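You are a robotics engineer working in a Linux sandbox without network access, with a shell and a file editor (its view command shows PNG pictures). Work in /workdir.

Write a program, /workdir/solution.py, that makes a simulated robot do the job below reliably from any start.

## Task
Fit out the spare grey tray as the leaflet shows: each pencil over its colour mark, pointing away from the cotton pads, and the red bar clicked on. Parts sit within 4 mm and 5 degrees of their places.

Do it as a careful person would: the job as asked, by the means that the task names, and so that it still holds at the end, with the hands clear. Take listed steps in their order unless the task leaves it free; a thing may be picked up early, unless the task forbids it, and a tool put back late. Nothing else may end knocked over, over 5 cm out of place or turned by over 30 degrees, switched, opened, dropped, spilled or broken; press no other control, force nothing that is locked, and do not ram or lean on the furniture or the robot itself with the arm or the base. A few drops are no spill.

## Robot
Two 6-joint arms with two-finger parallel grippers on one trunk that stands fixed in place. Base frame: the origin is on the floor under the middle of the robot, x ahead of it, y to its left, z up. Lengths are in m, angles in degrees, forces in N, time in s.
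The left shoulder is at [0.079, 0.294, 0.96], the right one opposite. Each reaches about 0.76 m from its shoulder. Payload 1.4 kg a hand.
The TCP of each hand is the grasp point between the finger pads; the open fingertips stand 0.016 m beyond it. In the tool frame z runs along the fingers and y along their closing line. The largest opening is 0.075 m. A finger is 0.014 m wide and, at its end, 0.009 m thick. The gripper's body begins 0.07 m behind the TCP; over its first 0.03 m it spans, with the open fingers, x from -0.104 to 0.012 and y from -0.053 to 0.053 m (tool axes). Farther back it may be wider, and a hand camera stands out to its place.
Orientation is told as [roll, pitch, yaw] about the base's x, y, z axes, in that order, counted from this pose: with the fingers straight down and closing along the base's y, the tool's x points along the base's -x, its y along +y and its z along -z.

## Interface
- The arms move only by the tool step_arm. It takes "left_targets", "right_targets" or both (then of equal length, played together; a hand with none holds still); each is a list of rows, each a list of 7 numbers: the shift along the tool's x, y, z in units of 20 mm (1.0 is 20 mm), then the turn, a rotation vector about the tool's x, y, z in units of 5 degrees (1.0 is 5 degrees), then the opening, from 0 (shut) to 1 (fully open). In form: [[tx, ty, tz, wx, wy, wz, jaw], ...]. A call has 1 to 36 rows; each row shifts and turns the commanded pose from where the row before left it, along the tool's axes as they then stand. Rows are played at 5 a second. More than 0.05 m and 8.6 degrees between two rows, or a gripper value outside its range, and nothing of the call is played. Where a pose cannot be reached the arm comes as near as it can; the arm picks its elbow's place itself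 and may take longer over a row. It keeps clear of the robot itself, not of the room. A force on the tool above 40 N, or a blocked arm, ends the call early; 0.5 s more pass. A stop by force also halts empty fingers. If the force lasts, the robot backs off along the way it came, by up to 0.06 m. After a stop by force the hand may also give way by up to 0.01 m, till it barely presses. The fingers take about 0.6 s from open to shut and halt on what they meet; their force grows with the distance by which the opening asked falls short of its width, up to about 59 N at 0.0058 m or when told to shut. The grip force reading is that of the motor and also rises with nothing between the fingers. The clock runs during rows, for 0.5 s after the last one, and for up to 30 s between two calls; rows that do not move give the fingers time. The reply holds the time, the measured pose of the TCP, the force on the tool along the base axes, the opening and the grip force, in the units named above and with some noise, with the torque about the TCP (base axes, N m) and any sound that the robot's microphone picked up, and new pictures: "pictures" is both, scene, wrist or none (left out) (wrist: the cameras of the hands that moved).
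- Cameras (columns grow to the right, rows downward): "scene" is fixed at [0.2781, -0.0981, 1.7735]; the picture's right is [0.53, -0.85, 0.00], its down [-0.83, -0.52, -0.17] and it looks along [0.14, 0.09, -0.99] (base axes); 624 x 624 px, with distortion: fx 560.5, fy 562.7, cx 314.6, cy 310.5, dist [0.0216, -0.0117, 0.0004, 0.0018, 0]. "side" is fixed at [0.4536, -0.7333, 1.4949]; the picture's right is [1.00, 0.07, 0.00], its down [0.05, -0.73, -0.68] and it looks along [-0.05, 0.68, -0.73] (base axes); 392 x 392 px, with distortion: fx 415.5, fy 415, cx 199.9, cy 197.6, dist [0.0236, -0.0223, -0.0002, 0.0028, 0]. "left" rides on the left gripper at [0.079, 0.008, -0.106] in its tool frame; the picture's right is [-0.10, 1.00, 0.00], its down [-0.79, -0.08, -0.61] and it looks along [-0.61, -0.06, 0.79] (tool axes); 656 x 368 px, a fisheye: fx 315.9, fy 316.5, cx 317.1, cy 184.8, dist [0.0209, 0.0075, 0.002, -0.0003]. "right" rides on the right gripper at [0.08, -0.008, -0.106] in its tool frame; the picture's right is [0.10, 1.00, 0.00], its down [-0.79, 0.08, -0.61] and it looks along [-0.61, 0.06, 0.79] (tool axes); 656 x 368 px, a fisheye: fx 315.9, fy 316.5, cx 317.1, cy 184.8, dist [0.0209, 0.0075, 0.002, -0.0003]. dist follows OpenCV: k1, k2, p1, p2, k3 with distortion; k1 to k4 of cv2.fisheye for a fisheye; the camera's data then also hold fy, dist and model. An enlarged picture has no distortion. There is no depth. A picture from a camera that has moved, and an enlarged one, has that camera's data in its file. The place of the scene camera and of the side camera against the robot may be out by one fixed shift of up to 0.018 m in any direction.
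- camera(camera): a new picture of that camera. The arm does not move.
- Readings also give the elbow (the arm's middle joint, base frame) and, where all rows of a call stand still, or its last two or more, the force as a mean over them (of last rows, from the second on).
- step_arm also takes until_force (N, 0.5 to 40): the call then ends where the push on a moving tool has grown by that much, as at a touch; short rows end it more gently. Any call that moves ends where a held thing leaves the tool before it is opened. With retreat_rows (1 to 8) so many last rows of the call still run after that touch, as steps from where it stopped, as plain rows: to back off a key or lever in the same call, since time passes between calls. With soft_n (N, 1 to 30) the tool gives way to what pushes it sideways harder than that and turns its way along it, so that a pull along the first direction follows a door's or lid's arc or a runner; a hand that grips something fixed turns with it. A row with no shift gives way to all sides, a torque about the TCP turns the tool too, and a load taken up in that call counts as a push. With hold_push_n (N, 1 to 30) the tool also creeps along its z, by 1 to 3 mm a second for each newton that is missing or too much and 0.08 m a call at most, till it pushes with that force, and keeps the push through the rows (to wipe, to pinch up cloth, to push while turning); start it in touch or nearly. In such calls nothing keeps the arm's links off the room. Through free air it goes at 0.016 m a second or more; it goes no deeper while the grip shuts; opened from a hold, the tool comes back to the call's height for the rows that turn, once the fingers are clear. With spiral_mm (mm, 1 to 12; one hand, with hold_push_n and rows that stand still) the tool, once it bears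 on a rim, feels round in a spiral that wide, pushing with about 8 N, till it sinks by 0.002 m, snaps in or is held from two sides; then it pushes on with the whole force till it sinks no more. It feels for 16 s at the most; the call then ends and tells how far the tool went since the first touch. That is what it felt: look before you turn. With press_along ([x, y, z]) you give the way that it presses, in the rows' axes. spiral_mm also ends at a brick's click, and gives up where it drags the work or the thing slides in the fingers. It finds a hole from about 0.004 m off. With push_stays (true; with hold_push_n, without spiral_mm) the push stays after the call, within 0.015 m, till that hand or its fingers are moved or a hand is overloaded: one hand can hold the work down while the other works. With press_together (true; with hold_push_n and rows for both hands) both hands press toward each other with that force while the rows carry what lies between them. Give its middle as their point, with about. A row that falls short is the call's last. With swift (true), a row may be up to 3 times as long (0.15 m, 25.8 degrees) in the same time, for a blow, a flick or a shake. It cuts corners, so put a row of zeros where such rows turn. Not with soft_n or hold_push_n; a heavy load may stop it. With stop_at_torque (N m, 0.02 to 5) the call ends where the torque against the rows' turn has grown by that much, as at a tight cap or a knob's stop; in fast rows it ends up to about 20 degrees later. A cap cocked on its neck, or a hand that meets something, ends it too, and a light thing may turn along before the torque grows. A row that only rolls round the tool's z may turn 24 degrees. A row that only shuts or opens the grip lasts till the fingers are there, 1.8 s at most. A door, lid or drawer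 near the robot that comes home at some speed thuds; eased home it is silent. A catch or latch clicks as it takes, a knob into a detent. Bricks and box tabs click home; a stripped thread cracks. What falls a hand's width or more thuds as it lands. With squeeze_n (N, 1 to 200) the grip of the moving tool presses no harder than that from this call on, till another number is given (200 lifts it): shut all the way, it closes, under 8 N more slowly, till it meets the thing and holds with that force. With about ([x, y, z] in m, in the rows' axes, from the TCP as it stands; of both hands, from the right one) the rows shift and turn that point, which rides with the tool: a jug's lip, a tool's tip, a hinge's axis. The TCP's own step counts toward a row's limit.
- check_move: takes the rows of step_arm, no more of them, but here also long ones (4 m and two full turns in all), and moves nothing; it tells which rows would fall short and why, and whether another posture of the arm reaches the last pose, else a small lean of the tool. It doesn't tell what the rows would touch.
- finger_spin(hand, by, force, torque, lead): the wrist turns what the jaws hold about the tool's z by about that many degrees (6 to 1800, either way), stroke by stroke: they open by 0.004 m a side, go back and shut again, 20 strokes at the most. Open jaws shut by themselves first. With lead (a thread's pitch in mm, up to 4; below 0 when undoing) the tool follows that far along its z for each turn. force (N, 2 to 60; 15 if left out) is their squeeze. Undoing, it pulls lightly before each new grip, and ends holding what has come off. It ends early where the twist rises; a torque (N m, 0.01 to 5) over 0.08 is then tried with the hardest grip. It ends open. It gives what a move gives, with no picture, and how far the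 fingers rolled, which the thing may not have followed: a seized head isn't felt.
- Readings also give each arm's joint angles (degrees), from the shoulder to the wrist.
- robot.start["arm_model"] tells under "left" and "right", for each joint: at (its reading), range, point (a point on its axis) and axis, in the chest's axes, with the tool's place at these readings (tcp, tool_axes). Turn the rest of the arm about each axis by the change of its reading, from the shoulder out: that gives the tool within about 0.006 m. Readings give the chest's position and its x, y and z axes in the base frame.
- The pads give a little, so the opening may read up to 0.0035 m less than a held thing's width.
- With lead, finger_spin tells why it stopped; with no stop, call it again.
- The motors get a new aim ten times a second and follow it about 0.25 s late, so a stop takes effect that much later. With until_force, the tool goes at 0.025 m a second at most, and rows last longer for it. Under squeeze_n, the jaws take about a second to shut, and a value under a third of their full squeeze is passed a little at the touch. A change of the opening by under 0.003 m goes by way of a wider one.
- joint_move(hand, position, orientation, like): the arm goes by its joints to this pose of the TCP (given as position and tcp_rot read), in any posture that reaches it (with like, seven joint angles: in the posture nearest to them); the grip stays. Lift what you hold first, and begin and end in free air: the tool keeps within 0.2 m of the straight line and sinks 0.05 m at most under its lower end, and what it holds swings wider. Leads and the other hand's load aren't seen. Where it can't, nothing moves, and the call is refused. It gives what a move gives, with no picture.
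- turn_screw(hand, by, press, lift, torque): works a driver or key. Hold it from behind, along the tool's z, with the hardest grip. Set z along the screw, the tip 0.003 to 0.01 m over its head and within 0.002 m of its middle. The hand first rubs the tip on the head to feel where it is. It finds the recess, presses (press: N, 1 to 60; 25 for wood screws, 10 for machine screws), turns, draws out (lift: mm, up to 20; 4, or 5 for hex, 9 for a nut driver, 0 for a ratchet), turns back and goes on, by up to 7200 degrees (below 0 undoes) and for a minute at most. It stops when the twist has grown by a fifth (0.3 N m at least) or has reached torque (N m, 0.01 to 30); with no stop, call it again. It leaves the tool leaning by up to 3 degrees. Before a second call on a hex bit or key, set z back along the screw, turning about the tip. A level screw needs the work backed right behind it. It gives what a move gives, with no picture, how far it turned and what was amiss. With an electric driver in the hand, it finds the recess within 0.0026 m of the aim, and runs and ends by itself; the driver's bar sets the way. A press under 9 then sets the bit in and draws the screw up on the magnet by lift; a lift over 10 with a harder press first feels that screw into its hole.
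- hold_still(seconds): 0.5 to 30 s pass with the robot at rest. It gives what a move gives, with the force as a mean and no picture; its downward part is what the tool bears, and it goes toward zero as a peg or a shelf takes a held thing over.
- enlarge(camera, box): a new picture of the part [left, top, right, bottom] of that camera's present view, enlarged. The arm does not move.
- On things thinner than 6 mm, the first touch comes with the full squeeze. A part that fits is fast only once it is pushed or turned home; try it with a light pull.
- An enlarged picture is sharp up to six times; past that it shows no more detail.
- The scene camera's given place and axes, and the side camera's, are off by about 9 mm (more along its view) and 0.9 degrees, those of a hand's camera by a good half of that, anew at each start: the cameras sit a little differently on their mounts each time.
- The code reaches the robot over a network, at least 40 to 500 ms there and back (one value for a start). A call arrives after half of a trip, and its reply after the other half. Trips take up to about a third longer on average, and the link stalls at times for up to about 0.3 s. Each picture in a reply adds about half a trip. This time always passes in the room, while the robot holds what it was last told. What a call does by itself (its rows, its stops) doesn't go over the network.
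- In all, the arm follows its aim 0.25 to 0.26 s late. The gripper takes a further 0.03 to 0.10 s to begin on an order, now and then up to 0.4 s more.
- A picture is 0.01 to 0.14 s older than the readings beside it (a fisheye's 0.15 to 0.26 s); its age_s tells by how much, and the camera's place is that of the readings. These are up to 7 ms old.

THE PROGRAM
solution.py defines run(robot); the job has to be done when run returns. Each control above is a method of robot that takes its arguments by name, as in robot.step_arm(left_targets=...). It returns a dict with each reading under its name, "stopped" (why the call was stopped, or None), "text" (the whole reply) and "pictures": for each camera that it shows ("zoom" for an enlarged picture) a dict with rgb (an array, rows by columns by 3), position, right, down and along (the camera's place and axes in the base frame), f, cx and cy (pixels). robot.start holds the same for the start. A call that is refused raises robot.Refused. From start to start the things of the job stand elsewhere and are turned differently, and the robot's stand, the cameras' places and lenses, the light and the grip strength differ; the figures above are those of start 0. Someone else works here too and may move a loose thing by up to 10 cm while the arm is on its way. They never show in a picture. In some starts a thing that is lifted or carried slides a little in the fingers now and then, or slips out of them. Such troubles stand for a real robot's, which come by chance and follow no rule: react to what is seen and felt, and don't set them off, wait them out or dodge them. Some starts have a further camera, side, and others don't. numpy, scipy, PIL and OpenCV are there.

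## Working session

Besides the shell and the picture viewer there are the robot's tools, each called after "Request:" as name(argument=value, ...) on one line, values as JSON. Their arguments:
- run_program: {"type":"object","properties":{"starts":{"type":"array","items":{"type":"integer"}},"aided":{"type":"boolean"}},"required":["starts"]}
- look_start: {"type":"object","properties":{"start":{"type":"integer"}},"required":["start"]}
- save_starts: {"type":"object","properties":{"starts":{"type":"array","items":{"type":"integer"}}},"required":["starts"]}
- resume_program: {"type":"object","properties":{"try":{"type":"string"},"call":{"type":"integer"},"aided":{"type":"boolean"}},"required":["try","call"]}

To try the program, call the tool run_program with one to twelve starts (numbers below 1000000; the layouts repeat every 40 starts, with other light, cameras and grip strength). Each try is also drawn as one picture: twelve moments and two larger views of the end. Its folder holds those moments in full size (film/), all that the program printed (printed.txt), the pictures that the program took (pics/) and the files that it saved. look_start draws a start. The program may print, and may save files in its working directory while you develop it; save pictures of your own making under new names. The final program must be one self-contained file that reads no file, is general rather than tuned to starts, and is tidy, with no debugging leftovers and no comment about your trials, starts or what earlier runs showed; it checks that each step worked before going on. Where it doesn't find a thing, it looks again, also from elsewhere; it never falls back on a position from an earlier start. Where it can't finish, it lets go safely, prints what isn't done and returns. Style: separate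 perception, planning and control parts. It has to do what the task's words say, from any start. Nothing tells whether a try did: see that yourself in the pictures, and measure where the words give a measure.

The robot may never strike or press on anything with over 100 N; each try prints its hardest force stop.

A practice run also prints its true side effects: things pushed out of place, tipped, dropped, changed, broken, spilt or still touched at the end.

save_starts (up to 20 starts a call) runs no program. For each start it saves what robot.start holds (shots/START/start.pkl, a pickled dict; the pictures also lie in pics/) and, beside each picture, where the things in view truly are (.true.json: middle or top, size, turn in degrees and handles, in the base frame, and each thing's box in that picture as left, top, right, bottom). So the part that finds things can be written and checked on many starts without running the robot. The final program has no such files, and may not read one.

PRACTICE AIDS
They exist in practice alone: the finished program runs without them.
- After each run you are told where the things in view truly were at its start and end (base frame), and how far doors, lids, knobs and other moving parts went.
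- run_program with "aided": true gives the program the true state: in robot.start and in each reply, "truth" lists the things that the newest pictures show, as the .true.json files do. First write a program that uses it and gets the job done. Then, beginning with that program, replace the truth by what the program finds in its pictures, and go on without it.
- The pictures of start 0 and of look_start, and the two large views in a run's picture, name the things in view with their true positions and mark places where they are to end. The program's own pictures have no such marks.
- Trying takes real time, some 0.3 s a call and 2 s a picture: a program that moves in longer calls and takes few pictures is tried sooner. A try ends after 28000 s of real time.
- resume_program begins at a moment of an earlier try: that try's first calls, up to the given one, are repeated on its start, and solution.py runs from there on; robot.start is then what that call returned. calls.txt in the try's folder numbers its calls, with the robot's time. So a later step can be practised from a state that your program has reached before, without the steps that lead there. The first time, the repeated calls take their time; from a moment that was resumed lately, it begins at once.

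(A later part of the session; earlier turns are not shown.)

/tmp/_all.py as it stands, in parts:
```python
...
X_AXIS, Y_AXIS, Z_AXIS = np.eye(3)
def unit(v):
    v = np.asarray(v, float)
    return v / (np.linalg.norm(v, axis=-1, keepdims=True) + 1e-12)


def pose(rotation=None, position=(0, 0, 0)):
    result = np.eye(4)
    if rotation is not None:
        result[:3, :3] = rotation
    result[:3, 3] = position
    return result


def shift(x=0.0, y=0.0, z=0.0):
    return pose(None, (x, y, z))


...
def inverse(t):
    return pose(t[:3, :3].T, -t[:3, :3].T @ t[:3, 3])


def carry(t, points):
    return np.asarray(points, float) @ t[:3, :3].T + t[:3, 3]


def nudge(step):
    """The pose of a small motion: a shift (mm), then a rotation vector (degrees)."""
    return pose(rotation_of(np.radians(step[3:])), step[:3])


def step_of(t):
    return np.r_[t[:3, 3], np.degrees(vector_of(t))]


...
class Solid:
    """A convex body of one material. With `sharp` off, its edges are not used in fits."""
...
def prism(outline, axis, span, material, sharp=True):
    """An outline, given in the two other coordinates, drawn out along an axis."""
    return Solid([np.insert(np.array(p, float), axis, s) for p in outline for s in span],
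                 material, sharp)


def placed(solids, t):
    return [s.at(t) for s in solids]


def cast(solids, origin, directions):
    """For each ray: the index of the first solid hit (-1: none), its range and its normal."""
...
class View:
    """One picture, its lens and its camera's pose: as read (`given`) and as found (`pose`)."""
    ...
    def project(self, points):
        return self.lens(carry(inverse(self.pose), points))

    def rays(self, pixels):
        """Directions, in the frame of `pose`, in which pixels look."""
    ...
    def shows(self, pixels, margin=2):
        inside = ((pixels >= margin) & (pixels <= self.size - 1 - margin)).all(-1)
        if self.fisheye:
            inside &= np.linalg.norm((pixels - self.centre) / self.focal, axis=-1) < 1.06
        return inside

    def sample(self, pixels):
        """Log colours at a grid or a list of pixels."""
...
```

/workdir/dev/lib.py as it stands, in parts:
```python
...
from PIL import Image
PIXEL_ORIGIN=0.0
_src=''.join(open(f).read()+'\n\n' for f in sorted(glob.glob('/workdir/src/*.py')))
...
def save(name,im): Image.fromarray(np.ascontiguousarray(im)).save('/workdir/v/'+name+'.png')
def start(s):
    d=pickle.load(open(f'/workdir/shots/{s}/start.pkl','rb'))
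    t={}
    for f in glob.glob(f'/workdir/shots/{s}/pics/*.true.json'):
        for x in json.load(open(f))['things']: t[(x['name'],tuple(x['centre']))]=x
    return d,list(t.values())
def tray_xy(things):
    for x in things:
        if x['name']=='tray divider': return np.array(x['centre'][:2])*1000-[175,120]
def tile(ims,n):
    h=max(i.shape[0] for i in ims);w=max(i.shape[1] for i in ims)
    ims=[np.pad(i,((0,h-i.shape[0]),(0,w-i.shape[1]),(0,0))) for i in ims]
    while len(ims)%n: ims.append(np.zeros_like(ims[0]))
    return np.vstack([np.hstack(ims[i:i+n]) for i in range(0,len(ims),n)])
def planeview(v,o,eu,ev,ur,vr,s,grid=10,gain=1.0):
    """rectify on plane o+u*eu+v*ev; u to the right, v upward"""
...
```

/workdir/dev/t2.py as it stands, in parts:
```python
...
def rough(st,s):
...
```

```bash
cd /workdir; d=$(ls -d runs/* | tail -1); echo $d; grep DITHER $d/out.txt; grep -v DITH $d/out.txt | sed -n 11,18p | cut -c1-130; python3 - <<E
exec(open('/workdir/dev/lib.py').read())
st,log=pickle.load(open('$d/log.pkl','rb'))
W=[r['pictures']['zoom']['rgb'] for tag,h,p,R,r in log if tag in('fz','oz')]
W=[np.clip((w/255.)**.6*255,0,255).astype(np.uint8) for w in W]
save('a',tile([W[0],W[1],W[2],W[3],W[4]],3))
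E
```

```text
runs/006_start0
DITHER none mean [-0.68  2.34  0.46  0.04  0.14  0.12] sd [3.16 1.85 3.95 0.16 0.35 0.1 ]
DITHER A1 mean [-0.55 -0.07 -1.82 -0.28  0.12 -0.08] sd [0.85 0.67 0.38 0.12 0.12 0.15]
DITHER A2 mean [ 0.2   0.79 -0.9  -0.22 -0.16 -0.04] sd [0.34 0.65 0.95 0.1  0.1  0.16]
DITHER B2 mean [-1.15  0.58 -0.85 -0.26  0.04  0.02] sd [0.25 0.21 1.85 0.21 0.27 0.1 ]
DITHER C1 mean [-0.82 -0.78 -1.8  -0.3   0.06 -0.06] sd [0.56 0.51 0.42 0.   0.08 0.08]
DITHER D1 mean [-1.51  0.11 -1.97 -0.3   0.08 -0.04] sd [0.59 0.84 1.11 0.09 0.19 0.15]
 left cmd [0.33 0.22 0.86] err mm [ 2.   0.4 -1.8] deg [-0.1  0.2  0.8] F [0.6, 0.1, 0.4] op 0.0749 None t 14.6 real 1.7
 right cmd [ 0.3  -0.3   0.86] err mm [ 2.2 -0.2  3.1] deg [-0.1 -0.3 -0.7] F [0.3, -0.5, 0.6] op 0.0753 None t 17.0 real 1.0
o right cmd [ 0.33 -0.02  0.83] err mm [-2.3 -5.7 -0.3] deg [-0.7 -0.2 -0. ] F [-0.7, -0.8, 0.8] op 0.0753 None t 20.4 real 3.4
zoom oz real 1.5 3.04 times; it has an f, cx and cy of its own (656, 656, 3)
 left cmd [0.33 0.15 0.86] err mm [-2.5  0.5  1.1] deg [-0.3  0.1 -0.7] F [-0.6, 0.6, 0.4] op 0.0749 None t 23.8 real 1.3
zoom oz real 1.8 3.04 times; it has an f, cx and cy of its own (656, 656, 3)
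 left cmd [0.3  0.42 0.98] err mm [-3.3  1.3  1.4] deg [0.5 0.2 0.1] F [-1.7, -0.7, -1.9] op 0.0749 None t 26.9 real 1.1
 right cmd [ 0.356 -0.12   0.86 ] err mm [-1.5  3.   1.5] deg [ 0.2 -0.2  0.7] F [-2.8, -2.4, -0.5] op 0.0753 None t 30.6 real 1.3
```

View /workdir/v/a.png

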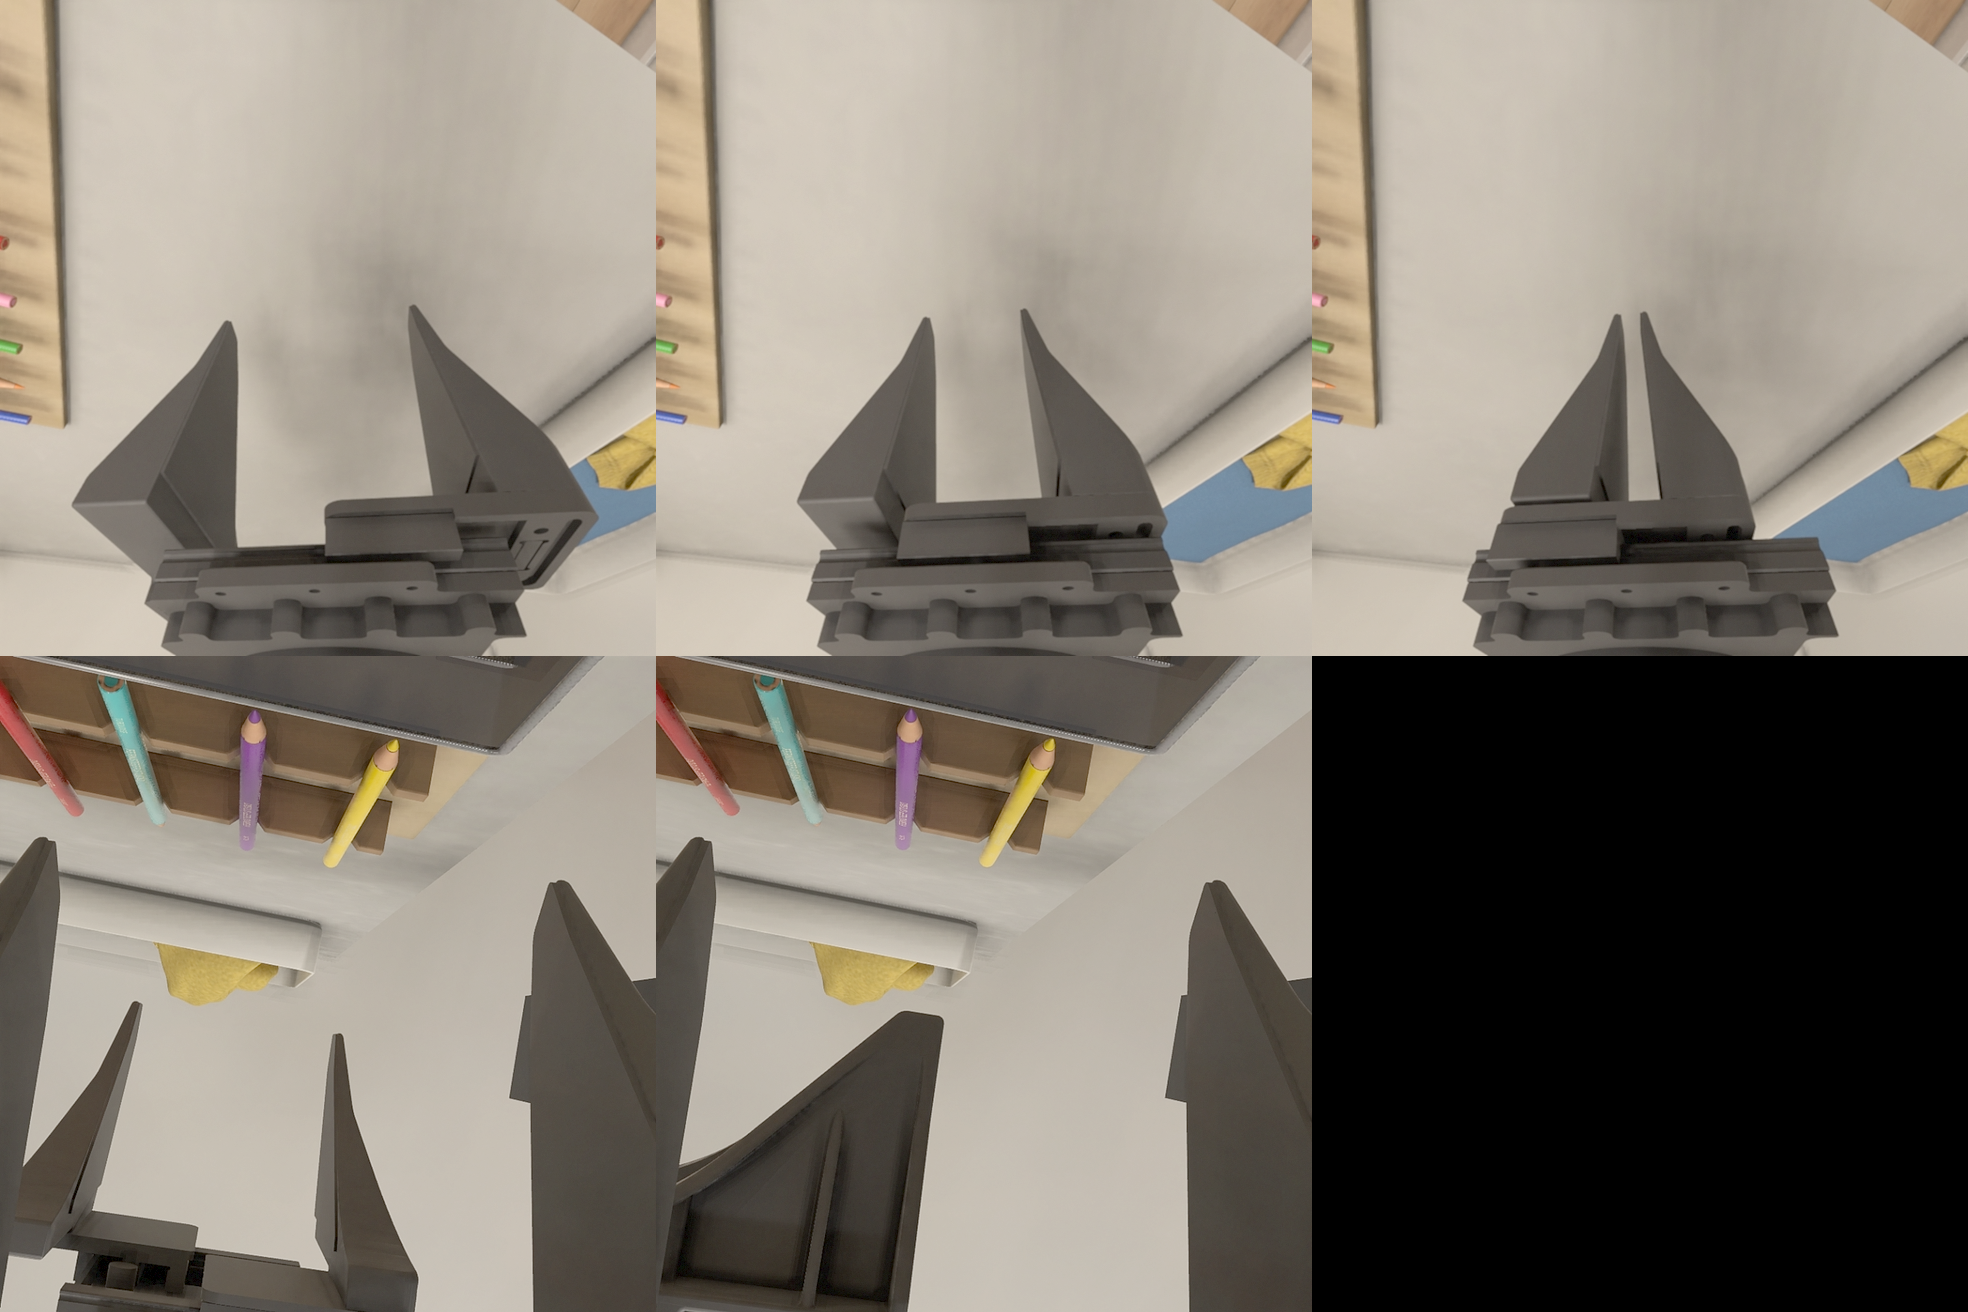

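```bash
cd /workdir; cat > src/31_fit.py <<'E'
def tone_of(materials, normals):
    """The expected log colour of faces, up to the picture's own brightness and cast."""
    return np.array([TONES[m] for m in materials]) - SIDE_SHADE * (1 - normals[:, 2:].clip(0, 1))


def shade_split(tones):
    """Log colours as two hue values and a brightness that counts for less."""
    r, g, b = np.moveaxis(tones, -1, 0)
    return np.stack([(r - g) * 0.7, (r + g - 2 * b) * 0.41, (r + g + b) * 0.2], -1)


class Outline:
    """Points on the edges of a body that a view should show against another material."""

    def __init__(self, view, solids, body_pose, scenery, spacing=6.0):
        body = placed(solids, body_pose)
        eye = view.pose[:3, 3]
        points, tangents, owners = self._silhouette(view, body, eye, spacing)
        pixels = view.project(points)
        along = unit(view.project(points + 0.2 * tangents) - pixels)
        normals = along[:, ::-1] * [1, -1]
        centres = np.array([s.corners.mean(0) for s in body])[owners]
        inward = view.project(points + 0.2 * unit(centres - points)) - pixels
        normals *= -np.sign((inward * normals).sum(1))[:, None]

        everything = body + list(scenery)
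        names = np.array([s.material for s in everything] + [UNKNOWN])
        probes = pixels + np.array([-0.4, -1.5, 0.6, 2.0])[:, None, None] * normals
        index, ranges, faces = cast(everything, eye, view.rays(probes.reshape(-1, 2)))
        seen, ranges, faces = names[index].reshape(4, -1), ranges.reshape(4, -1), faces.reshape(4, -1, 3)
        own = np.linalg.norm(points - eye, axis=1)
        slack = 1.0 + 6 * own / view.focal[0]
        keep = ((seen[0] == names[owners]) & (seen[1] == seen[0]) & (seen[2] == seen[3])
                & (seen[2] != seen[0]) & (seen[2] != UNKNOWN)
                & (ranges[0] > own - slack) & (ranges[2] > own - slack))
        contrast = np.zeros((len(points), 3))
        if keep.any():
            contrast[keep] = shade_split(tone_of(seen[3][keep], faces[3][keep])
                                         - tone_of(seen[1][keep], faces[1][keep]))
        keep &= np.linalg.norm(contrast, axis=1) > 0.13
        self.view, self.normals, self.contrast = view, normals[keep], contrast[keep]
        self.points = carry(inverse(body_pose), points[keep])
        self.owners, self.materials = owners[keep], seen[0][keep]

    @staticmethod
    def _silhouette(view, body, eye, spacing):
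        points, tangents, owners = [np.zeros((0, 3))], [np.zeros((0, 3))], [np.zeros(0, int)]
        for i, solid in enumerate(body):
            if not len(solid.edges):
                continue
            facing = np.sign(solid.planes[:, :3] @ eye + solid.planes[:, 3])
            middles = solid.edges.mean(1)
            touching = np.abs(middles @ solid.planes[:, :3].T + solid.planes[:, 3]) < 0.01
            for a, b in solid.edges[np.abs(touching @ facing) < touching.sum(1)]:
                length = np.linalg.norm(b - a)
                shares = np.linspace(0, 1, 17)
                track = view.project(a + shares[:, None] * (b - a))
                parts = np.linalg.norm(np.diff(track, axis=0), axis=1).clip(1e-6, 400)
                run = np.r_[0, np.cumsum(parts)]
                if run[-1] > 3:
                    count = max(1, int(run[-1] / spacing))
                    share = np.interp((np.arange(count) + 0.5) / count * run[-1], run, shares)
                    points.append(a + share[:, None] * (b - a))
                    tangents.append(np.tile((b - a) / length, (count, 1)))
                    owners.append(np.full(count, i))
        points, tangents, owners = map(np.concatenate, (points, tangents, owners))
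        inside = view.shows(view.project(points), 4)
        return points[inside], tangents[inside], owners[inside]

    def search(self, pixels, reach):
        """Offsets along the normals to the edges that look as expected, and which were found."""
        steps = np.arange(-math.ceil(reach) - 3, math.ceil(reach) + 3.1, 0.5)
        along = self.normals[:, ::-1] * [1, -1]
        line = pixels[:, None] + steps[None, :, None] * self.normals[:, None]
        tones = sum(self.view.sample(line + k * along[:, None]) for k in (-1.2, 0, 1.2)) / 3
        before = (tones[:, 1:-11] + tones[:, 2:-10] + tones[:, 3:-9]) / 3
        after = (tones[:, 11:-1] + tones[:, 10:-2] + tones[:, 9:-3]) / 3
        change = shade_split(after - before)
        size = np.linalg.norm(self.contrast, axis=1)[:, None]
        match = (change * self.contrast[:, None]).sum(2) / size
        stray = np.sqrt(np.maximum((change ** 2).sum(2) - match ** 2, 0))
        score = (np.minimum(match, 1.1 * size + 0.1 * match) - 0.5 * stray) / size
        rows = np.arange(len(pixels))
        best = (score * (1 - 0.3 * (steps[6:-6] / (reach + 1)) ** 2)).argmax(1)
        colours = np.exp(tones)
        direction = unit(np.exp(after[rows, best]) - np.exp(before[rows, best]))
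        slope = ((colours[:, 2:] - colours[:, :-2]) * direction[:, None]).sum(2)
        window = best[:, None] + 5 + np.arange(-3, 4)
        peak = window[rows, slope[rows[:, None], window].argmax(1)]
        window = peak[:, None] + np.arange(-2, 3)
        weight = np.maximum(slope[rows[:, None], window] - 0.4 * slope[rows, peak][:, None], 0) + 1e-9
        offsets = (weight * steps[window + 1]).sum(1) / weight.sum(1)
        found = (score[rows, best] > 0.22) & (match[rows, best] > 0.05) & self.view.shows(pixels, 3)
        return offsets, found


class Fit:
    """A body's pose fitted to its edges in some views.

    `spread` (6 x k) holds the small motions, in the body's frame, that the guess may be out by.
    `share` is the part of the edge points that lie on an edge of the picture after the fit.
    """

    def __init__(self, views, solids, guess, spread, scenery, reach):
        self.guess, self.spread, self.pose = guess, np.asarray(spread, float), guess
        self.state = np.zeros(self.spread.shape[1])
        self.information = np.eye(len(self.state))
        self.share, self.count = 0.0, 0
        drawn = None
        for limit in self._reaches(reach):
            if drawn is None or self._moved(drawn) > 1.5:
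                self.outlines = [Outline(v, solids, self.pose, scenery) for v in views]
                self.outlines = [o for o in self.outlines if len(o.points)]
                drawn = self.pose
            if not self.outlines:
                return
            self._improve(limit)

    @staticmethod
    def _reaches(reach):
        while reach > 3:
            yield reach
            reach *= 0.6
        yield from (3, 2.5)

    def _moved(self, drawn):
        return np.percentile(np.linalg.norm(self._pixels(self.pose) - self._pixels(drawn), axis=1), 90)

    def _pixels(self, t):
        return np.concatenate([o.view.project(carry(t, o.points)) for o in self.outlines])

    def _pose_at(self, state):
        return self.guess @ nudge(self.spread @ state)

    def _improve(self, reach):
        normals = np.concatenate([o.normals for o in self.outlines])
        pixels = self._pixels(self.pose)
        searches = [o.search(o.view.project(carry(self.pose, o.points)), reach) for o in self.outlines]
        offsets, found = map(np.concatenate, zip(*searches))
        slopes = np.stack([((self._pixels(self._pose_at(self.state + 0.01 * e)) - pixels)
                            * normals).sum(1) / 0.01 for e in np.eye(len(self.state))], 1)
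        owners = np.concatenate([o.owners for o in self.outlines])
        trust = found / (1 + np.bincount(owners)[owners] / 25) / (EDGE_NOISE + 0.15 * reach) ** 2
        step = np.zeros_like(self.state)
        for scale in np.geomspace(max(reach * 0.7, 1.0), max(reach * 0.25, 0.6), 6):
            weights = trust / (1 + ((offsets - slopes @ step) / scale) ** 2) ** 2
            self.information = slopes.T @ (weights[:, None] * slopes) + np.eye(len(step))
            step = np.linalg.solve(self.information, slopes.T @ (weights * offsets) - self.state)
        self.state = self.state + step
        self.pose = self._pose_at(self.state)
        self.matched = found & (np.abs(offsets - slopes @ step) < 1.3)
        self.count, self.share = int(self.matched.sum()), self.matched.mean()

    @property
    def covariance(self):
        return self.spread @ np.linalg.solve(self.information, self.spread.T)
E
cat > dev/model0.py <<'E'
EDGE_NOISE=.6; SIDE_SHADE=.45; UNKNOWN='?'
COL=dict(wood=(165,140,95),table=(150,150,143),tray=(88,80,70),wall=(62,60,57),rim=(105,105,105),rail=(125,92,62),
 red=(180,35,35),orange=(225,110,25),yellow=(220,195,40),green=(60,150,50),turquoise=(35,150,140),blue=(40,65,160),purple=(105,45,125),pink=(215,115,150),
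 cedar=(205,155,110),divider=(195,195,185),rest=(48,48,48),bar=(170,55,48),pads=(200,195,185),pink_eraser=(205,110,105),green_eraser=(80,135,85),finger=(50,48,45))
TONES={k:np.log(np.array(v)+8.) for k,v in COL.items()}
COLOURS=['red','orange','yellow','green','turquoise','blue','purple','pink']
D=dict(bx0=-85,bx1=255,by0=-305,by1=375,floor=2,pitch=15.5,mw=4,my0=-146.5,my1=-122.5,wx=69.5,wy=153.5,rimx=68.5,rimy=152.5,rimr=1.5,rimz=28.5,
  wmz0=10,wmz1=24,wmw=4,wyi=151.5,railh=21,railw=4,rail0=230,rail1=320,rx0=-66,rx1=236,notch=6.5,hx0=145,hx1=205,hh=8,hin=3.4,hout=7.4,h0=55,h1=-10,
  cin=71,cout=77,cyin=155,cyout=161,ch=8,cxe=51,cye=135,pz=19,pr=3.6,px=-48,py=275,cone=17.5)
def rod(r,axis,span,centre,mat,n=12,r2=None):
    a=np.arange(n)*2*np.pi/n
    return Solid([np.insert(np.array(centre)+q*np.array([np.cos(t),np.sin(t)]),axis,s) for t in a for s,q in zip(span,(r,r2 or r))],mat)
def board(d,pencils=True):
    g=type('G',(),d)
    S=[box((g.bx0,g.bx1),(g.by0,g.by1),(-8,0),'wood'),box((-100,330),(-360,470),(-30,-8),'table',False),
       box((-g.wx+1,g.wx-1),(-g.wy+1,g.wy-1),(0,g.floor),'tray',False)]
    for i,c in enumerate(COLOURS):
        x=(i-3.5)*g.pitch
        S.append(box((x-g.mw,x+g.mw),(g.my0,g.my1),(g.floor-.05,g.floor+.05),c))
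        S.append(box((x-g.wmw,x+g.wmw),(-g.wyi-.05,-g.wyi+.05),(g.wmz0,g.wmz1),c))
    for s in(-1,1):
        S.append(box((s*(g.wx-2),s*g.wx),(-149,149),(0,28),'wall'))
        S.append(box((-65,65),(s*g.wyi,s*g.wy),(0,28),'wall'))
        S.append(rod(g.rimr,1,(-149,149),(s*g.rimx,g.rimz),'rim'))
        S.append(rod(g.rimr,0,(-65,65),(s*g.rimy,g.rimz),'rim'))
        for t in(-1,1):
            S.append(box((s*64,s*70.5),(t*148,t*154.5),(0,30.5),UNKNOWN,False))
            S.append(box((s*g.cin,s*g.cout),(t*g.cye,t*g.cyout),(0,g.ch),'rail'))
            S.append(box((s*g.cxe,s*g.cout),(t*g.cyin,t*g.cyout),(0,g.ch),'rail'))
        for y in(g.h0,g.h1): S.append(box((g.hx0,g.hx1),(y+s*g.hin,y+s*g.hout),(0,g.hh),'rail'))
    for y in(g.rail0,g.rail1):
        xs=[g.rx0-g.notch]+[g.px+38*i for i in range(8)]+[g.rx1+g.notch]
        S.append(box((g.rx0,g.rx1),(y-g.railw,y+g.railw),(0,g.railh-g.notch),'rail'))
        for a,b in zip(xs,xs[1:]):
            S.append(prism([(max(a,g.rx0),g.railh-g.notch),(min(b,g.rx1),g.railh-g.notch),(b-g.notch,g.railh),(a+g.notch,g.railh)],1,(y-g.railw,y+g.railw),'rail'))
    if pencils:
      for i,c in enumerate(['yellow','purple','turquoise','red','pink','green','orange','blue']):
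        s=1 if c in('turquoise','orange') else -1
        S.append(rod(g.pr,1,(g.py-s*87.5,g.py+s*(87.5-g.cone)),(g.px+38*i,g.pz),c,16))
        S.append(rod(g.pr,1,(g.py+s*(87.5-g.cone),g.py+s*87.5),(g.px+38*i,g.pz),UNKNOWN,8,.4)); S[-1].edges=np.zeros((0,2,3))
    return S
def hand(op):
    S=[box((-104,14),(-55,55),(-110,-60),UNKNOWN,False)]
    for s in(-1,1):
        S.append(Solid([(x,s*(op/2+y),z) for x,y,z in[(8,-1,18),(-8,-1,18),(8,5,18),(-8,5,18),(10,-1,-65),(-65,-1,-65),(10,28,-50),(10,28,-65),(-65,28,-65)]],UNKNOWN,False))
    return S
MOUNT={}
for h,s in(('left',1),('right',-1)):
    pass
def rpy(r): return Rotation.from_euler('xyz',r,degrees=True).as_matrix()@np.diag([-1.,1,-1])
def tool(r,h): return pose(rpy(r[h+'_tcp_rot']),np.array(r[h+'_position'])*1000)
def show(view,fits,scale=1,gamma=.8):
    im=np.clip((view.rgb/255.)**gamma*255,0,255).astype(np.uint8)
    im=cv2.resize(im,None,fx=scale,fy=scale,interpolation=cv2.INTER_CUBIC)
    for f in fits:
        k=0
        for o in getattr(f,'outlines',[]):
            m=f.matched[k:k+len(o.points)];k+=len(o.points)
            if o.view is view:
                for p,ok in zip(view.project(carry(f.pose,o.points)),m):
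                    q=((p+.5)*scale-.5)*16
                    cv2.circle(im,(int(q[0]),int(q[1])),16,(0,255,0) if ok else (255,0,255),-1,cv2.LINE_AA,4)
    return im
def camfit(views,S,guess,sp,occ,reach):
    """guess: camera pose; occ in camera frame"""
    for v in views: v.pose=guess
    Sc=placed(S,inverse(guess))
    f=Fit(views,Sc,guess,sp,placed(occ,guess),reach)
    f.cam=guess@inverse(f.pose)@guess
    return f
E
cat > dev/t4.py <<'E'
__name__='x'
exec(open('/workdir/dev/t2.py').read()); exec(open('/workdir/dev/model0.py').read())
import time
S=board(D)
sets=[];ims=[]
for s in (5,14):
    st,log=pickle.load(open(f'runs/005_start{s}/log.pkl','rb'))
    P,O=rough(st,s)
    vs=[View(r['pictures']['zoom']) for tag,h,p,R,r in log if tag in('tray','holders','rack','board')]
    f=camfit(vs[-1:],S,P,np.diag([5,5,5,.5,.5,.5]),[],5); f=camfit(vs,S,f.cam,np.diag([5,5,5,.5,.5,.5]),[],5)
    print('scene',f.share,f.count,step_of(inverse(P)@f.cam)); sets.append((vs,f.cam,[],s,'scene'))
    for i,(tag,h,p,R,r) in enumerate(log):
        if tag=='w':
            v=View(r['pictures'][h]); vs=[v]
            if log[i+1][0]=='wz': vs.append(View(log[i+1][4]['pictures']['zoom']))
            g=shift(*-O)@v.given; T=shift(*-O)@tool(r,h)
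            occ=placed(hand(75),inverse(g)@T)
            t=time.time()
            if len(vs)==1: corr=np.eye(4)
            best=None
            for k in range(1 if len(vs)>1 else 30):
                rng=np.random.default_rng(k)
                f=camfit(vs[:1],S,g@corr@nudge(rng.normal(size=6)*[3,3,3,2.5,2.5,2.5]*(k>0)),np.diag([8,8,8,3,3,3]),occ,25)
                if best is None or f.count>best.count: best=f
                if f.share>.6: break
            f=camfit(vs,S,best.cam,np.diag([8,8,8,3,3,3]),occ,6)
            if f.share>.5: corr=inverse(g)@f.cam; sets.append((vs,f.cam,occ,s,h,r))
            print(s,h,k,'%.2f'%f.share,f.count,step_of(inverse(g)@f.cam),np.sqrt(np.diag(f.covariance)),'%.1fs'%(time.time()-t))
            ims.append(show(v,[f]))
pickle.dump([(x[0],x[1],x[2],x[3],x[4],x[5:]) for x in sets],open('/tmp/sets.pkl','wb')) if 0 else None
save('a',tile(ims[:2]+ims[3:5]+ims[9:11],2))
E
python3 dev/t4.py
```

```text
[ -3.68   0.14 -19.72   0.65   0.06   0.05] [ 0.08 -0.2   0.3   0.58 -1.09 -0.71  0.17  0.12 -0.24  0.05  0.16  0.04 -0.2   0.01 -1.1   0.36  0.04  0.03]
scene 0.7749951085893172 3961 [-5.04  9.33 -1.06  0.5   0.25  0.03]
5 right 0 0.83 579 [-2.97 -7.48 -4.65 -1.77  0.23  0.82] [0.6  0.7  0.5  0.13 0.09 0.04] 1.1s
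5 right 0 0.67 854 [-5.98 -7.9  -3.03 -1.68  0.63  0.98] [0.27 0.49 0.21 0.13 0.07 0.04] 1.2s
5 right 0 0.64 937 [-5.04 -7.75 -3.02 -1.49  0.72  1.1 ] [0.3  0.34 0.15 0.1  0.06 0.03] 1.7s
5 right 0 0.73 647 [-2.09 -4.93 -1.25 -0.9  -0.33  0.22] [0.54 0.67 0.22 0.22 0.14 0.13] 1.4s
5 right 0 0.58 256 [ 1.42 -3.22 -1.65 -1.01 -1.62 -0.61] [0.39 0.86 0.55 0.24 0.12 0.16] 1.3s
5 right 0 0.73 523 [ 1.68 -4.77 -0.97 -1.28 -1.67 -0.78] [0.27 0.37 0.18 0.09 0.07 0.06] 0.9s
5 right 0 0.73 766 [-9.76 -4.5  -3.6  -0.14  1.82  1.52] [0.52 0.72 0.31 0.19 0.12 0.07] 0.7s
5 right 0 0.84 742 [-4.88 -9.56 -3.67 -2.21  0.19  0.81] [0.28 0.49 0.25 0.12 0.07 0.04] 1.0s
5 left 0 0.81 644 [ 9.07  6.06 -6.31  1.31  0.53  3.05] [0.51 0.89 0.27 0.17 0.07 0.04] 0.6s
5 left 0 0.76 1063 [ 8.98  7.08 -6.42  1.66  0.65  3.13] [0.22 0.41 0.14 0.11 0.04 0.02] 1.1s
5 left 0 0.64 696 [10.08  6.35 -5.02  1.36  0.74  3.19] [0.31 0.38 0.13 0.11 0.05 0.02] 1.2s
5 left 0 0.11 95 [ 10.32  16.06 -27.65   4.12  -1.11   4.12] [0.83 1.67 0.56 0.41 0.16 0.14] 2.3s
5 left 0 0.44 332 [ 14.52  -1.84 -15.6    2.64   0.07   2.19] [0.59 1.02 0.26 0.28 0.1  0.05] 1.8s
5 left 0 0.55 341 [  8.49  -0.08 -15.93  -0.09  -0.51   2.36] [0.67 0.9  0.37 0.22 0.09 0.07] 1.2s
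5 left 0 0.65 1244 [12.8  12.11 -5.62  2.05 -3.61  0.29] [0.37 0.52 0.19 0.14 0.09 0.05] 1.1s
5 left 0 0.77 1271 [ 5.06  9.03 -9.08  2.4  -0.46  2.68] [0.44 0.44 0.17 0.1  0.1  0.05] 0.9s
5 left 0 0.72 1142 [ 5.02  5.46 -2.31 -1.19  0.32  3.28] [0.36 0.49 0.18 0.14 0.09 0.05] 1.0s
[-2.88  1.98  1.92  0.65 -0.76 -0.88] [-0.11 -0.12  0.43  0.43 -0.95 -2.1   0.34  0.16 -0.19  0.24  0.09 -0.1  -0.16  0.11  0.11  0.36 -0.42 -0.49]
scene 0.7388838060384263 4038 [-11.46 -12.03  -0.23  -0.64   0.62   0.1 ]
14 right 3 0.77 561 [-9.93 11.65  3.91  3.99 -1.6  -3.54] [0.62 0.75 0.58 0.14 0.11 0.04] 3.3s
14 right 0 0.76 906 [-12.14   9.96   4.86   3.68  -1.51  -3.56] [0.26 0.49 0.19 0.13 0.07 0.03] 0.7s
14 right 0 0.68 876 [-14.95  11.1    7.28   3.18  -2.21  -4.  ] [0.27 0.35 0.14 0.1  0.07 0.03] 0.9s
14 right 0 0.47 450 [-18.87  15.59   4.06   5.89   2.22  -0.55] [0.75 0.82 0.34 0.28 0.18 0.17] 2.1s
14 right 0 0.41 186 [-3.95 27.26 13.89  4.34 -2.68 -4.11] [2.56 1.3  0.92 0.45 0.63 0.5 ] 2.2s
14 right 0 0.50 299 [-13.6    1.61   5.81   5.93   0.89  -1.95] [0.34 0.55 0.25 0.15 0.09 0.1 ] 1.0s
14 right 0 0.68 729 [-1.05  3.86 11.17 -0.31 -2.32 -4.71] [0.48 0.81 0.3  0.23 0.12 0.08] 1.0s
14 right 0 0.87 675 [-9.8  10.44  2.59  3.66 -1.45 -3.42] [0.28 0.53 0.24 0.14 0.07 0.04] 0.7s
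14 left 0 0.76 610 [12.48  4.59 -5.94  2.88  1.34  1.98] [0.51 0.86 0.27 0.16 0.07 0.04] 0.8s
14 left 0 0.66 1015 [13.27  5.73 -5.76  3.14  1.46  2.04] [0.24 0.43 0.14 0.11 0.05 0.02] 1.0s
14 left 0 0.53 705 [14.41  5.9  -3.56  2.92  1.72  2.27] [0.3  0.38 0.13 0.11 0.05 0.02] 0.9s
14 left 0 0.73 599 [ 15.04 -11.49 -16.02   4.06  -1.78  -0.62] [0.3  0.52 0.2  0.13 0.08 0.05] 1.4s
14 left 0 0.89 303 [  6.98 -20.54 -16.72   2.25  -2.99  -1.64] [0.42 0.75 0.33 0.18 0.09 0.07] 1.5s
14 left 0 0.65 452 [ 14.45  -5.69 -13.2    3.13  -1.93  -0.08] [0.3  0.35 0.15 0.09 0.07 0.06] 1.1s
14 left 0 0.68 1280 [13.33 -3.63 -6.15  0.39 -3.69 -1.59] [0.24 0.31 0.11 0.1  0.06 0.04] 1.1s
14 left 0 0.78 1308 [ 7.44  5.75 -8.88  3.51 -0.59  0.68] [0.36 0.34 0.14 0.09 0.09 0.05] 0.7s
14 left 0 0.69 1170 [-1.15  4.84 -2.42  1.1   2.17  2.91] [0.28 0.42 0.12 0.13 0.07 0.04] 1.2s
```

View /workdir/v/a.png

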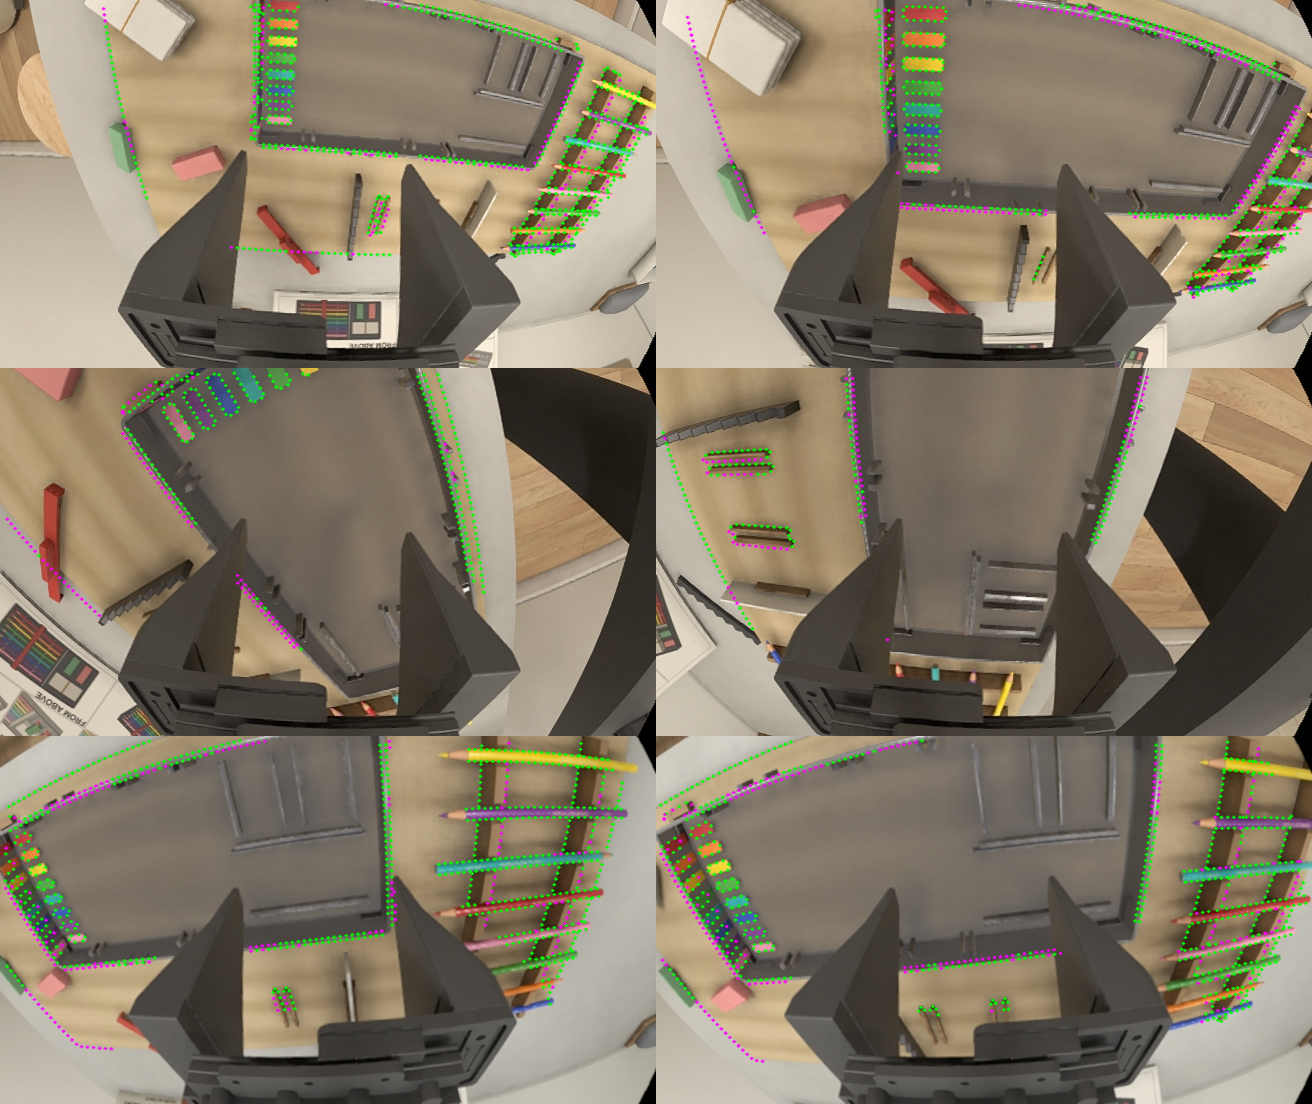

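```bash
cd /workdir; cat > dev/ba.py <<'E'
def bundle(build,D,keys,sets,rounds=4,reach=(5,4,3,2.5),prior=3.,extra=lambda s:[],posesd=(20,20,20,5,5,5)):
    """sets: list of dict(views,cam,occ(in cam frame),arg)"""
    D=dict(D);D0=dict(D);org=0
    for it in range(rounds):
        H=np.eye(len(keys)+1)/prior**2; b=np.r_[[(D0[k]-D[k])/prior**2 for k in keys],0]; back=[]; tot=[0,0]; tones={}
        cache={}
        for s in sets:
            a=s.get('arg',())
            if a not in cache: cache[a]=(build(D,*a),[build({**D,k:D[k]+.02},*a) for k in keys])
            S,Sp=cache[a]; Js=[];rs=[];ws=[]
            for v in s['views']:
                v.pose=s['cam']
                o=Outline(v,S,np.eye(4),placed(s['occ'],s['cam'])+extra(s),5)
                if not len(o.points): continue
                px=v.project(o.points); off,found=o.search(px,reach[it])
                J=np.zeros((len(px),len(keys)+7))
                for i in np.unique(o.owners):
                    m=o.owners==i; E=S[i].edges; P=o.points[m]; d=E[:,1]-E[:,0]
                    t=((P[:,None]-E[None,:,0])*d).sum(2)/(d*d).sum(1)
                    e=np.linalg.norm(E[None,:,0]+t[...,None].clip(0,1)*d-P[:,None],axis=2).argmin(1); t=t[np.arange(len(P)),e][:,None]
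                    for j,Q in enumerate(Sp):
                        F=Q[i].edges
                        if F.shape==E.shape and 0<np.abs(F-E).max()<.5:
                            J[m,j]=((v.project(F[e,0]*(1-t)+F[e,1]*t)-px[m])*o.normals[m]).sum(1)/.02
                J[:,len(keys)]=-o.normals.sum(1)
                for j in range(6):
                    v.pose=s['cam']@nudge(np.eye(6)[j]*.01); J[:,len(keys)+1+j]=((v.project(o.points)-px)*o.normals).sum(1)/.01
                v.pose=s['cam']
                Js.append(J);rs.append(off);ws.append(found/(1+(off/(reach[it]*.4))**2)**2/(1+np.bincount(o.owners)[o.owners]/60))
                ok=found&(abs(off)<1.3); tot[0]+=ok.sum();tot[1]+=len(ok)
                if it==rounds-1:
                    s.setdefault('ov',[]).append((o,off,found))
            J,r,w=np.vstack(Js),np.concatenate(rs),np.concatenate(ws)
            A=J.T@(w[:,None]*J); c=J.T@(w*r); n=len(keys)+1
            Ai=np.linalg.inv(A[n:,n:]+np.diag(1/np.array(posesd)**2.))
            H+=A[:n,:n]-A[:n,n:]@Ai@A[n:,:n]; b+=c[:n]-A[:n,n:]@Ai@c[n:]; back.append((Ai,A[n:,:n],c[n:]))
        x=np.linalg.solve(H,b)
        for k,dx in zip(keys,x): D[k]+=dx
        org+=x[-1]
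        for s,(Ai,B,c) in zip(sets,back):
            s['cam']=s['cam']@nudge(Ai@(c-B@x))
            for v in s['views']: v.centre=v.centre-x[-1]
        print('round',it,'share %.3f'%(tot[0]/tot[1]),'origin %.2f'%org)
    sd=np.sqrt(np.diag(np.linalg.inv(H)))
    print(', '.join('%s=%.2f(%.2f)'%(k,D[k],e) for k,e in zip(keys,sd)))
    return D
E
cat >> dev/t4.py <<'E'
pickle.dump([dict(views=[v.__dict__ for v in x[0]],cam=x[1],occ=[o.__dict__ for o in x[2]],start=x[3],hand=x[4],reply={k:v for k,v in x[5].items() if k!='pictures'} if len(x)>5 else None) for x in sets],open('/tmp/sets.pkl','wb'))
E
python3 dev/t4.py >/dev/null; cat > dev/t5.py <<'E'
exec(open('/workdir/dev/lib.py').read()); exec(open('/workdir/dev/model0.py').read()); exec(open('/workdir/dev/ba.py').read())
def mk(c,d): o=c.__new__(c); o.__dict__.update(d); return o
sets=pickle.load(open('/tmp/sets.pkl','rb'))
for s in sets: s['views']=[mk(View,v) for v in s['views']]; s['occ']=[mk(Solid,v) for v in s['occ']]
keys=[k for k in D if k not in('pz','px','py','rail0','wyi')]+['wyi','rail0']
D2=bundle(board,D,keys,sets,6,(6,5,4,3,2.5,2.5))
pickle.dump(D2,open('/tmp/D2.pkl','wb'))
# tones
S=board(D2); acc={}
for s in sets:
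    for v in s['views']:
        v.pose=s['cam']; px=np.stack(np.meshgrid(np.arange(5,v.size[0]-5,3.),np.arange(5,v.size[1]-5,3.)),-1); sh=px.shape[:2]; px=px.reshape(-1,2)
        al=S+placed(s['occ'],s['cam']); idx,rg,nr=cast(al,v.pose[:3,3],v.rays(px)); names=np.array([a.material for a in al]+['?'])[idx]
        t=v.sample(px.reshape(*sh,2)).reshape(-1,3); ok=v.shows(px); w=np.median(t[(names=='wood')&ok],0)
        for n in np.unique(names):
            for side in(0,1):
                m=(names==n)&ok&((nr[:,2]<.5)==side)
                if m.sum()>15: acc.setdefault((n,side),[]).append(np.median(t[m],0)-w)
for k,a in sorted(acc.items()): print(k,len(a),(np.exp(np.median(a,0)+TONES['wood'])-8).round(),'sd',np.std(shade_split(np.array(a)),0))
E
time python3 dev/t5.py
```

```text
round 0 share 0.703 origin 0.50
round 1 share 0.778 origin 0.60
round 2 share 0.804 origin 0.65
round 3 share 0.802 origin 0.66
round 4 share 0.802 origin 0.66
round 5 share 0.799 origin 0.66
bx0=-84.87(0.04), bx1=254.61(0.05), by0=-304.24(0.17), by1=374.48(0.07), floor=4.31(0.08), pitch=15.49(0.01), mw=3.95(0.01), my0=-145.87(0.05), my1=-121.96(0.04), wx=69.07(0.03), wy=152.88(0.08), rimx=68.84(0.02), rimy=152.70(0.04), rimr=1.11(0.01), rimz=29.09(0.06), wmz0=4.97(0.16), wmz1=29.83(0.11), wmw=4.11(0.02), railh=20.72(0.09), railw=4.08(0.02), rail1=319.98(0.06), rx0=-65.02(0.09), rx1=235.02(0.10), notch=7.05(0.09), hx0=145.03(0.07), hx1=205.28(0.16), hh=4.78(0.18), hin=3.38(0.03), hout=7.50(0.03), h0=54.98(0.03), h1=-9.99(0.04), cin=69.90(0.10), cout=76.87(0.05), cyin=155.19(0.22), cyout=160.82(0.05), ch=6.74(0.17), cxe=50.82(0.08), cye=134.87(0.07), pr=3.46(0.01), cone=17.47(3.00), wyi=150.69(0.04), rail0=230.01(0.04)
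(np.str_('?'), 0) 58 [191. 169. 115.] sd [0.06 0.11 0.16]
(np.str_('?'), 1) 66 [73. 71. 58.] sd [0.04 0.08 0.21]
(np.str_('blue'), 0) 37 [ 59.  82. 157.] sd [0.05 0.08 0.11]
(np.str_('blue'), 1) 32 [39. 49. 85.] sd [0.05 0.08 0.13]
(np.str_('green'), 0) 52 [ 83. 166.  61.] sd [0.05 0.05 0.06]
(np.str_('green'), 1) 41 [51. 91. 30.] sd [0.07 0.06 0.1 ]
(np.str_('orange'), 0) 49 [241. 125.  52.] sd [0.03 0.1  0.06]
(np.str_('orange'), 1) 39 [152.  71.  22.] sd [0.05 0.14 0.09]
(np.str_('pink'), 0) 51 [238. 147. 156.] sd [0.03 0.02 0.09]
(np.str_('pink'), 1) 42 [152.  83.  82.] sd [0.06 0.04 0.14]
(np.str_('purple'), 0) 49 [125.  66. 123.] sd [0.05 0.05 0.1 ]
(np.str_('purple'), 1) 35 [91. 52. 75.] sd [0.05 0.07 0.17]
(np.str_('rail'), 0) 63 [137. 105.  69.] sd [0.01 0.02 0.13]
(np.str_('rail'), 1) 60 [73. 51. 28.] sd [0.04 0.08 0.16]
(np.str_('red'), 0) 47 [184.  57.  50.] sd [0.08 0.06 0.06]
(np.str_('red'), 1) 39 [128.  38.  27.] sd [0.11 0.06 0.16]
(np.str_('rim'), 0) 62 [124. 118. 103.] sd [0.01 0.04 0.13]
(np.str_('rim'), 1) 58 [114. 109.  94.] sd [0.01 0.03 0.12]
(np.str_('table'), 0) 63 [176. 171. 144.] sd [0.02 0.02 0.15]
(np.str_('table'), 1) 2 [77. 76. 68.] sd [0.01 0.   0.04]
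(np.str_('tray'), 0) 60 [111. 101.  82.] sd [0.01 0.02 0.07]
(np.str_('turquoise'), 0) 55 [ 57. 169. 147.] sd [0.09 0.06 0.07]
(np.str_('turquoise'), 1) 47 [ 52. 102.  80.] sd [0.18 0.12 0.15]
(np.str_('wall'), 0) 56 [87. 83. 71.] sd [0.01 0.02 0.08]
(np.str_('wall'), 1) 62 [64. 59. 49.] sd [0.02 0.03 0.07]
(np.str_('wood'), 0) 70 [165. 140.  95.] sd [0. 0. 0.]
(np.str_('wood'), 1) 5 [84. 84. 68.] sd [0.04 0.12 0.08]
(np.str_('yellow'), 0) 45 [261. 221.  47.] sd [0.01 0.19 0.07]
(np.str_('yellow'), 1) 34 [154. 118.  24.] sd [0.02 0.18 0.11]
real	2m20.458s
user	2m49.450s
sys	0m2.066s
```

```bash
cd /workdir; sed -i 's/^PIXEL_ORIGIN=0.0/PIXEL_ORIGIN=0.5/' dev/lib.py; cat > dev/t6.py <<'E'
exec(open('/workdir/dev/lib.py').read())
im=np.array(Image.open('runs/002_start0/z_l4.png'))
src=np.float32([(91.5,247.5),(393.5,432.5),(311,539),(23,359)])
s=4; dst=np.float32([(-154,70),(154,70),(154,-70),(-154,-70)])*[s,-s]+[165*s,80*s]
H=cv2.getPerspectiveTransform(src,np.float32(dst)); o=cv2.warpPerspective(im,H,(330*s,160*s),flags=cv2.INTER_CUBIC)
o=np.clip((o/255.)**.7*255,0,255).astype(np.uint8)
for u in range(-160,161,10): o[::6,(u+165)*s]=(0,255,255); cv2.putText(o,str(-u),((u+165)*s+1,10),0,.35,(0,0,0),1)
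for w in range(-70,71,10): o[(80-w)*s,::6]=(0,255,255); cv2.putText(o,str(w),(0,(80-w)*s),0,.35,(0,0,0),1)
ims=[]
for k in range(20):
    d,t=start(k); v=View(d['pictures']['scene']); O=np.r_[tray_xy(t),748.]; v.pose=shift(*-O)@v.given
    ims.append(planeview(v,(0,0,0),-Y_AXIS,X_AXIS,(-300,228),(230,560),.5,grid=100))
save('a',np.vstack([o,tile(ims,5)]))
E
python3 dev/t6.py
```

```text
(no output)
```

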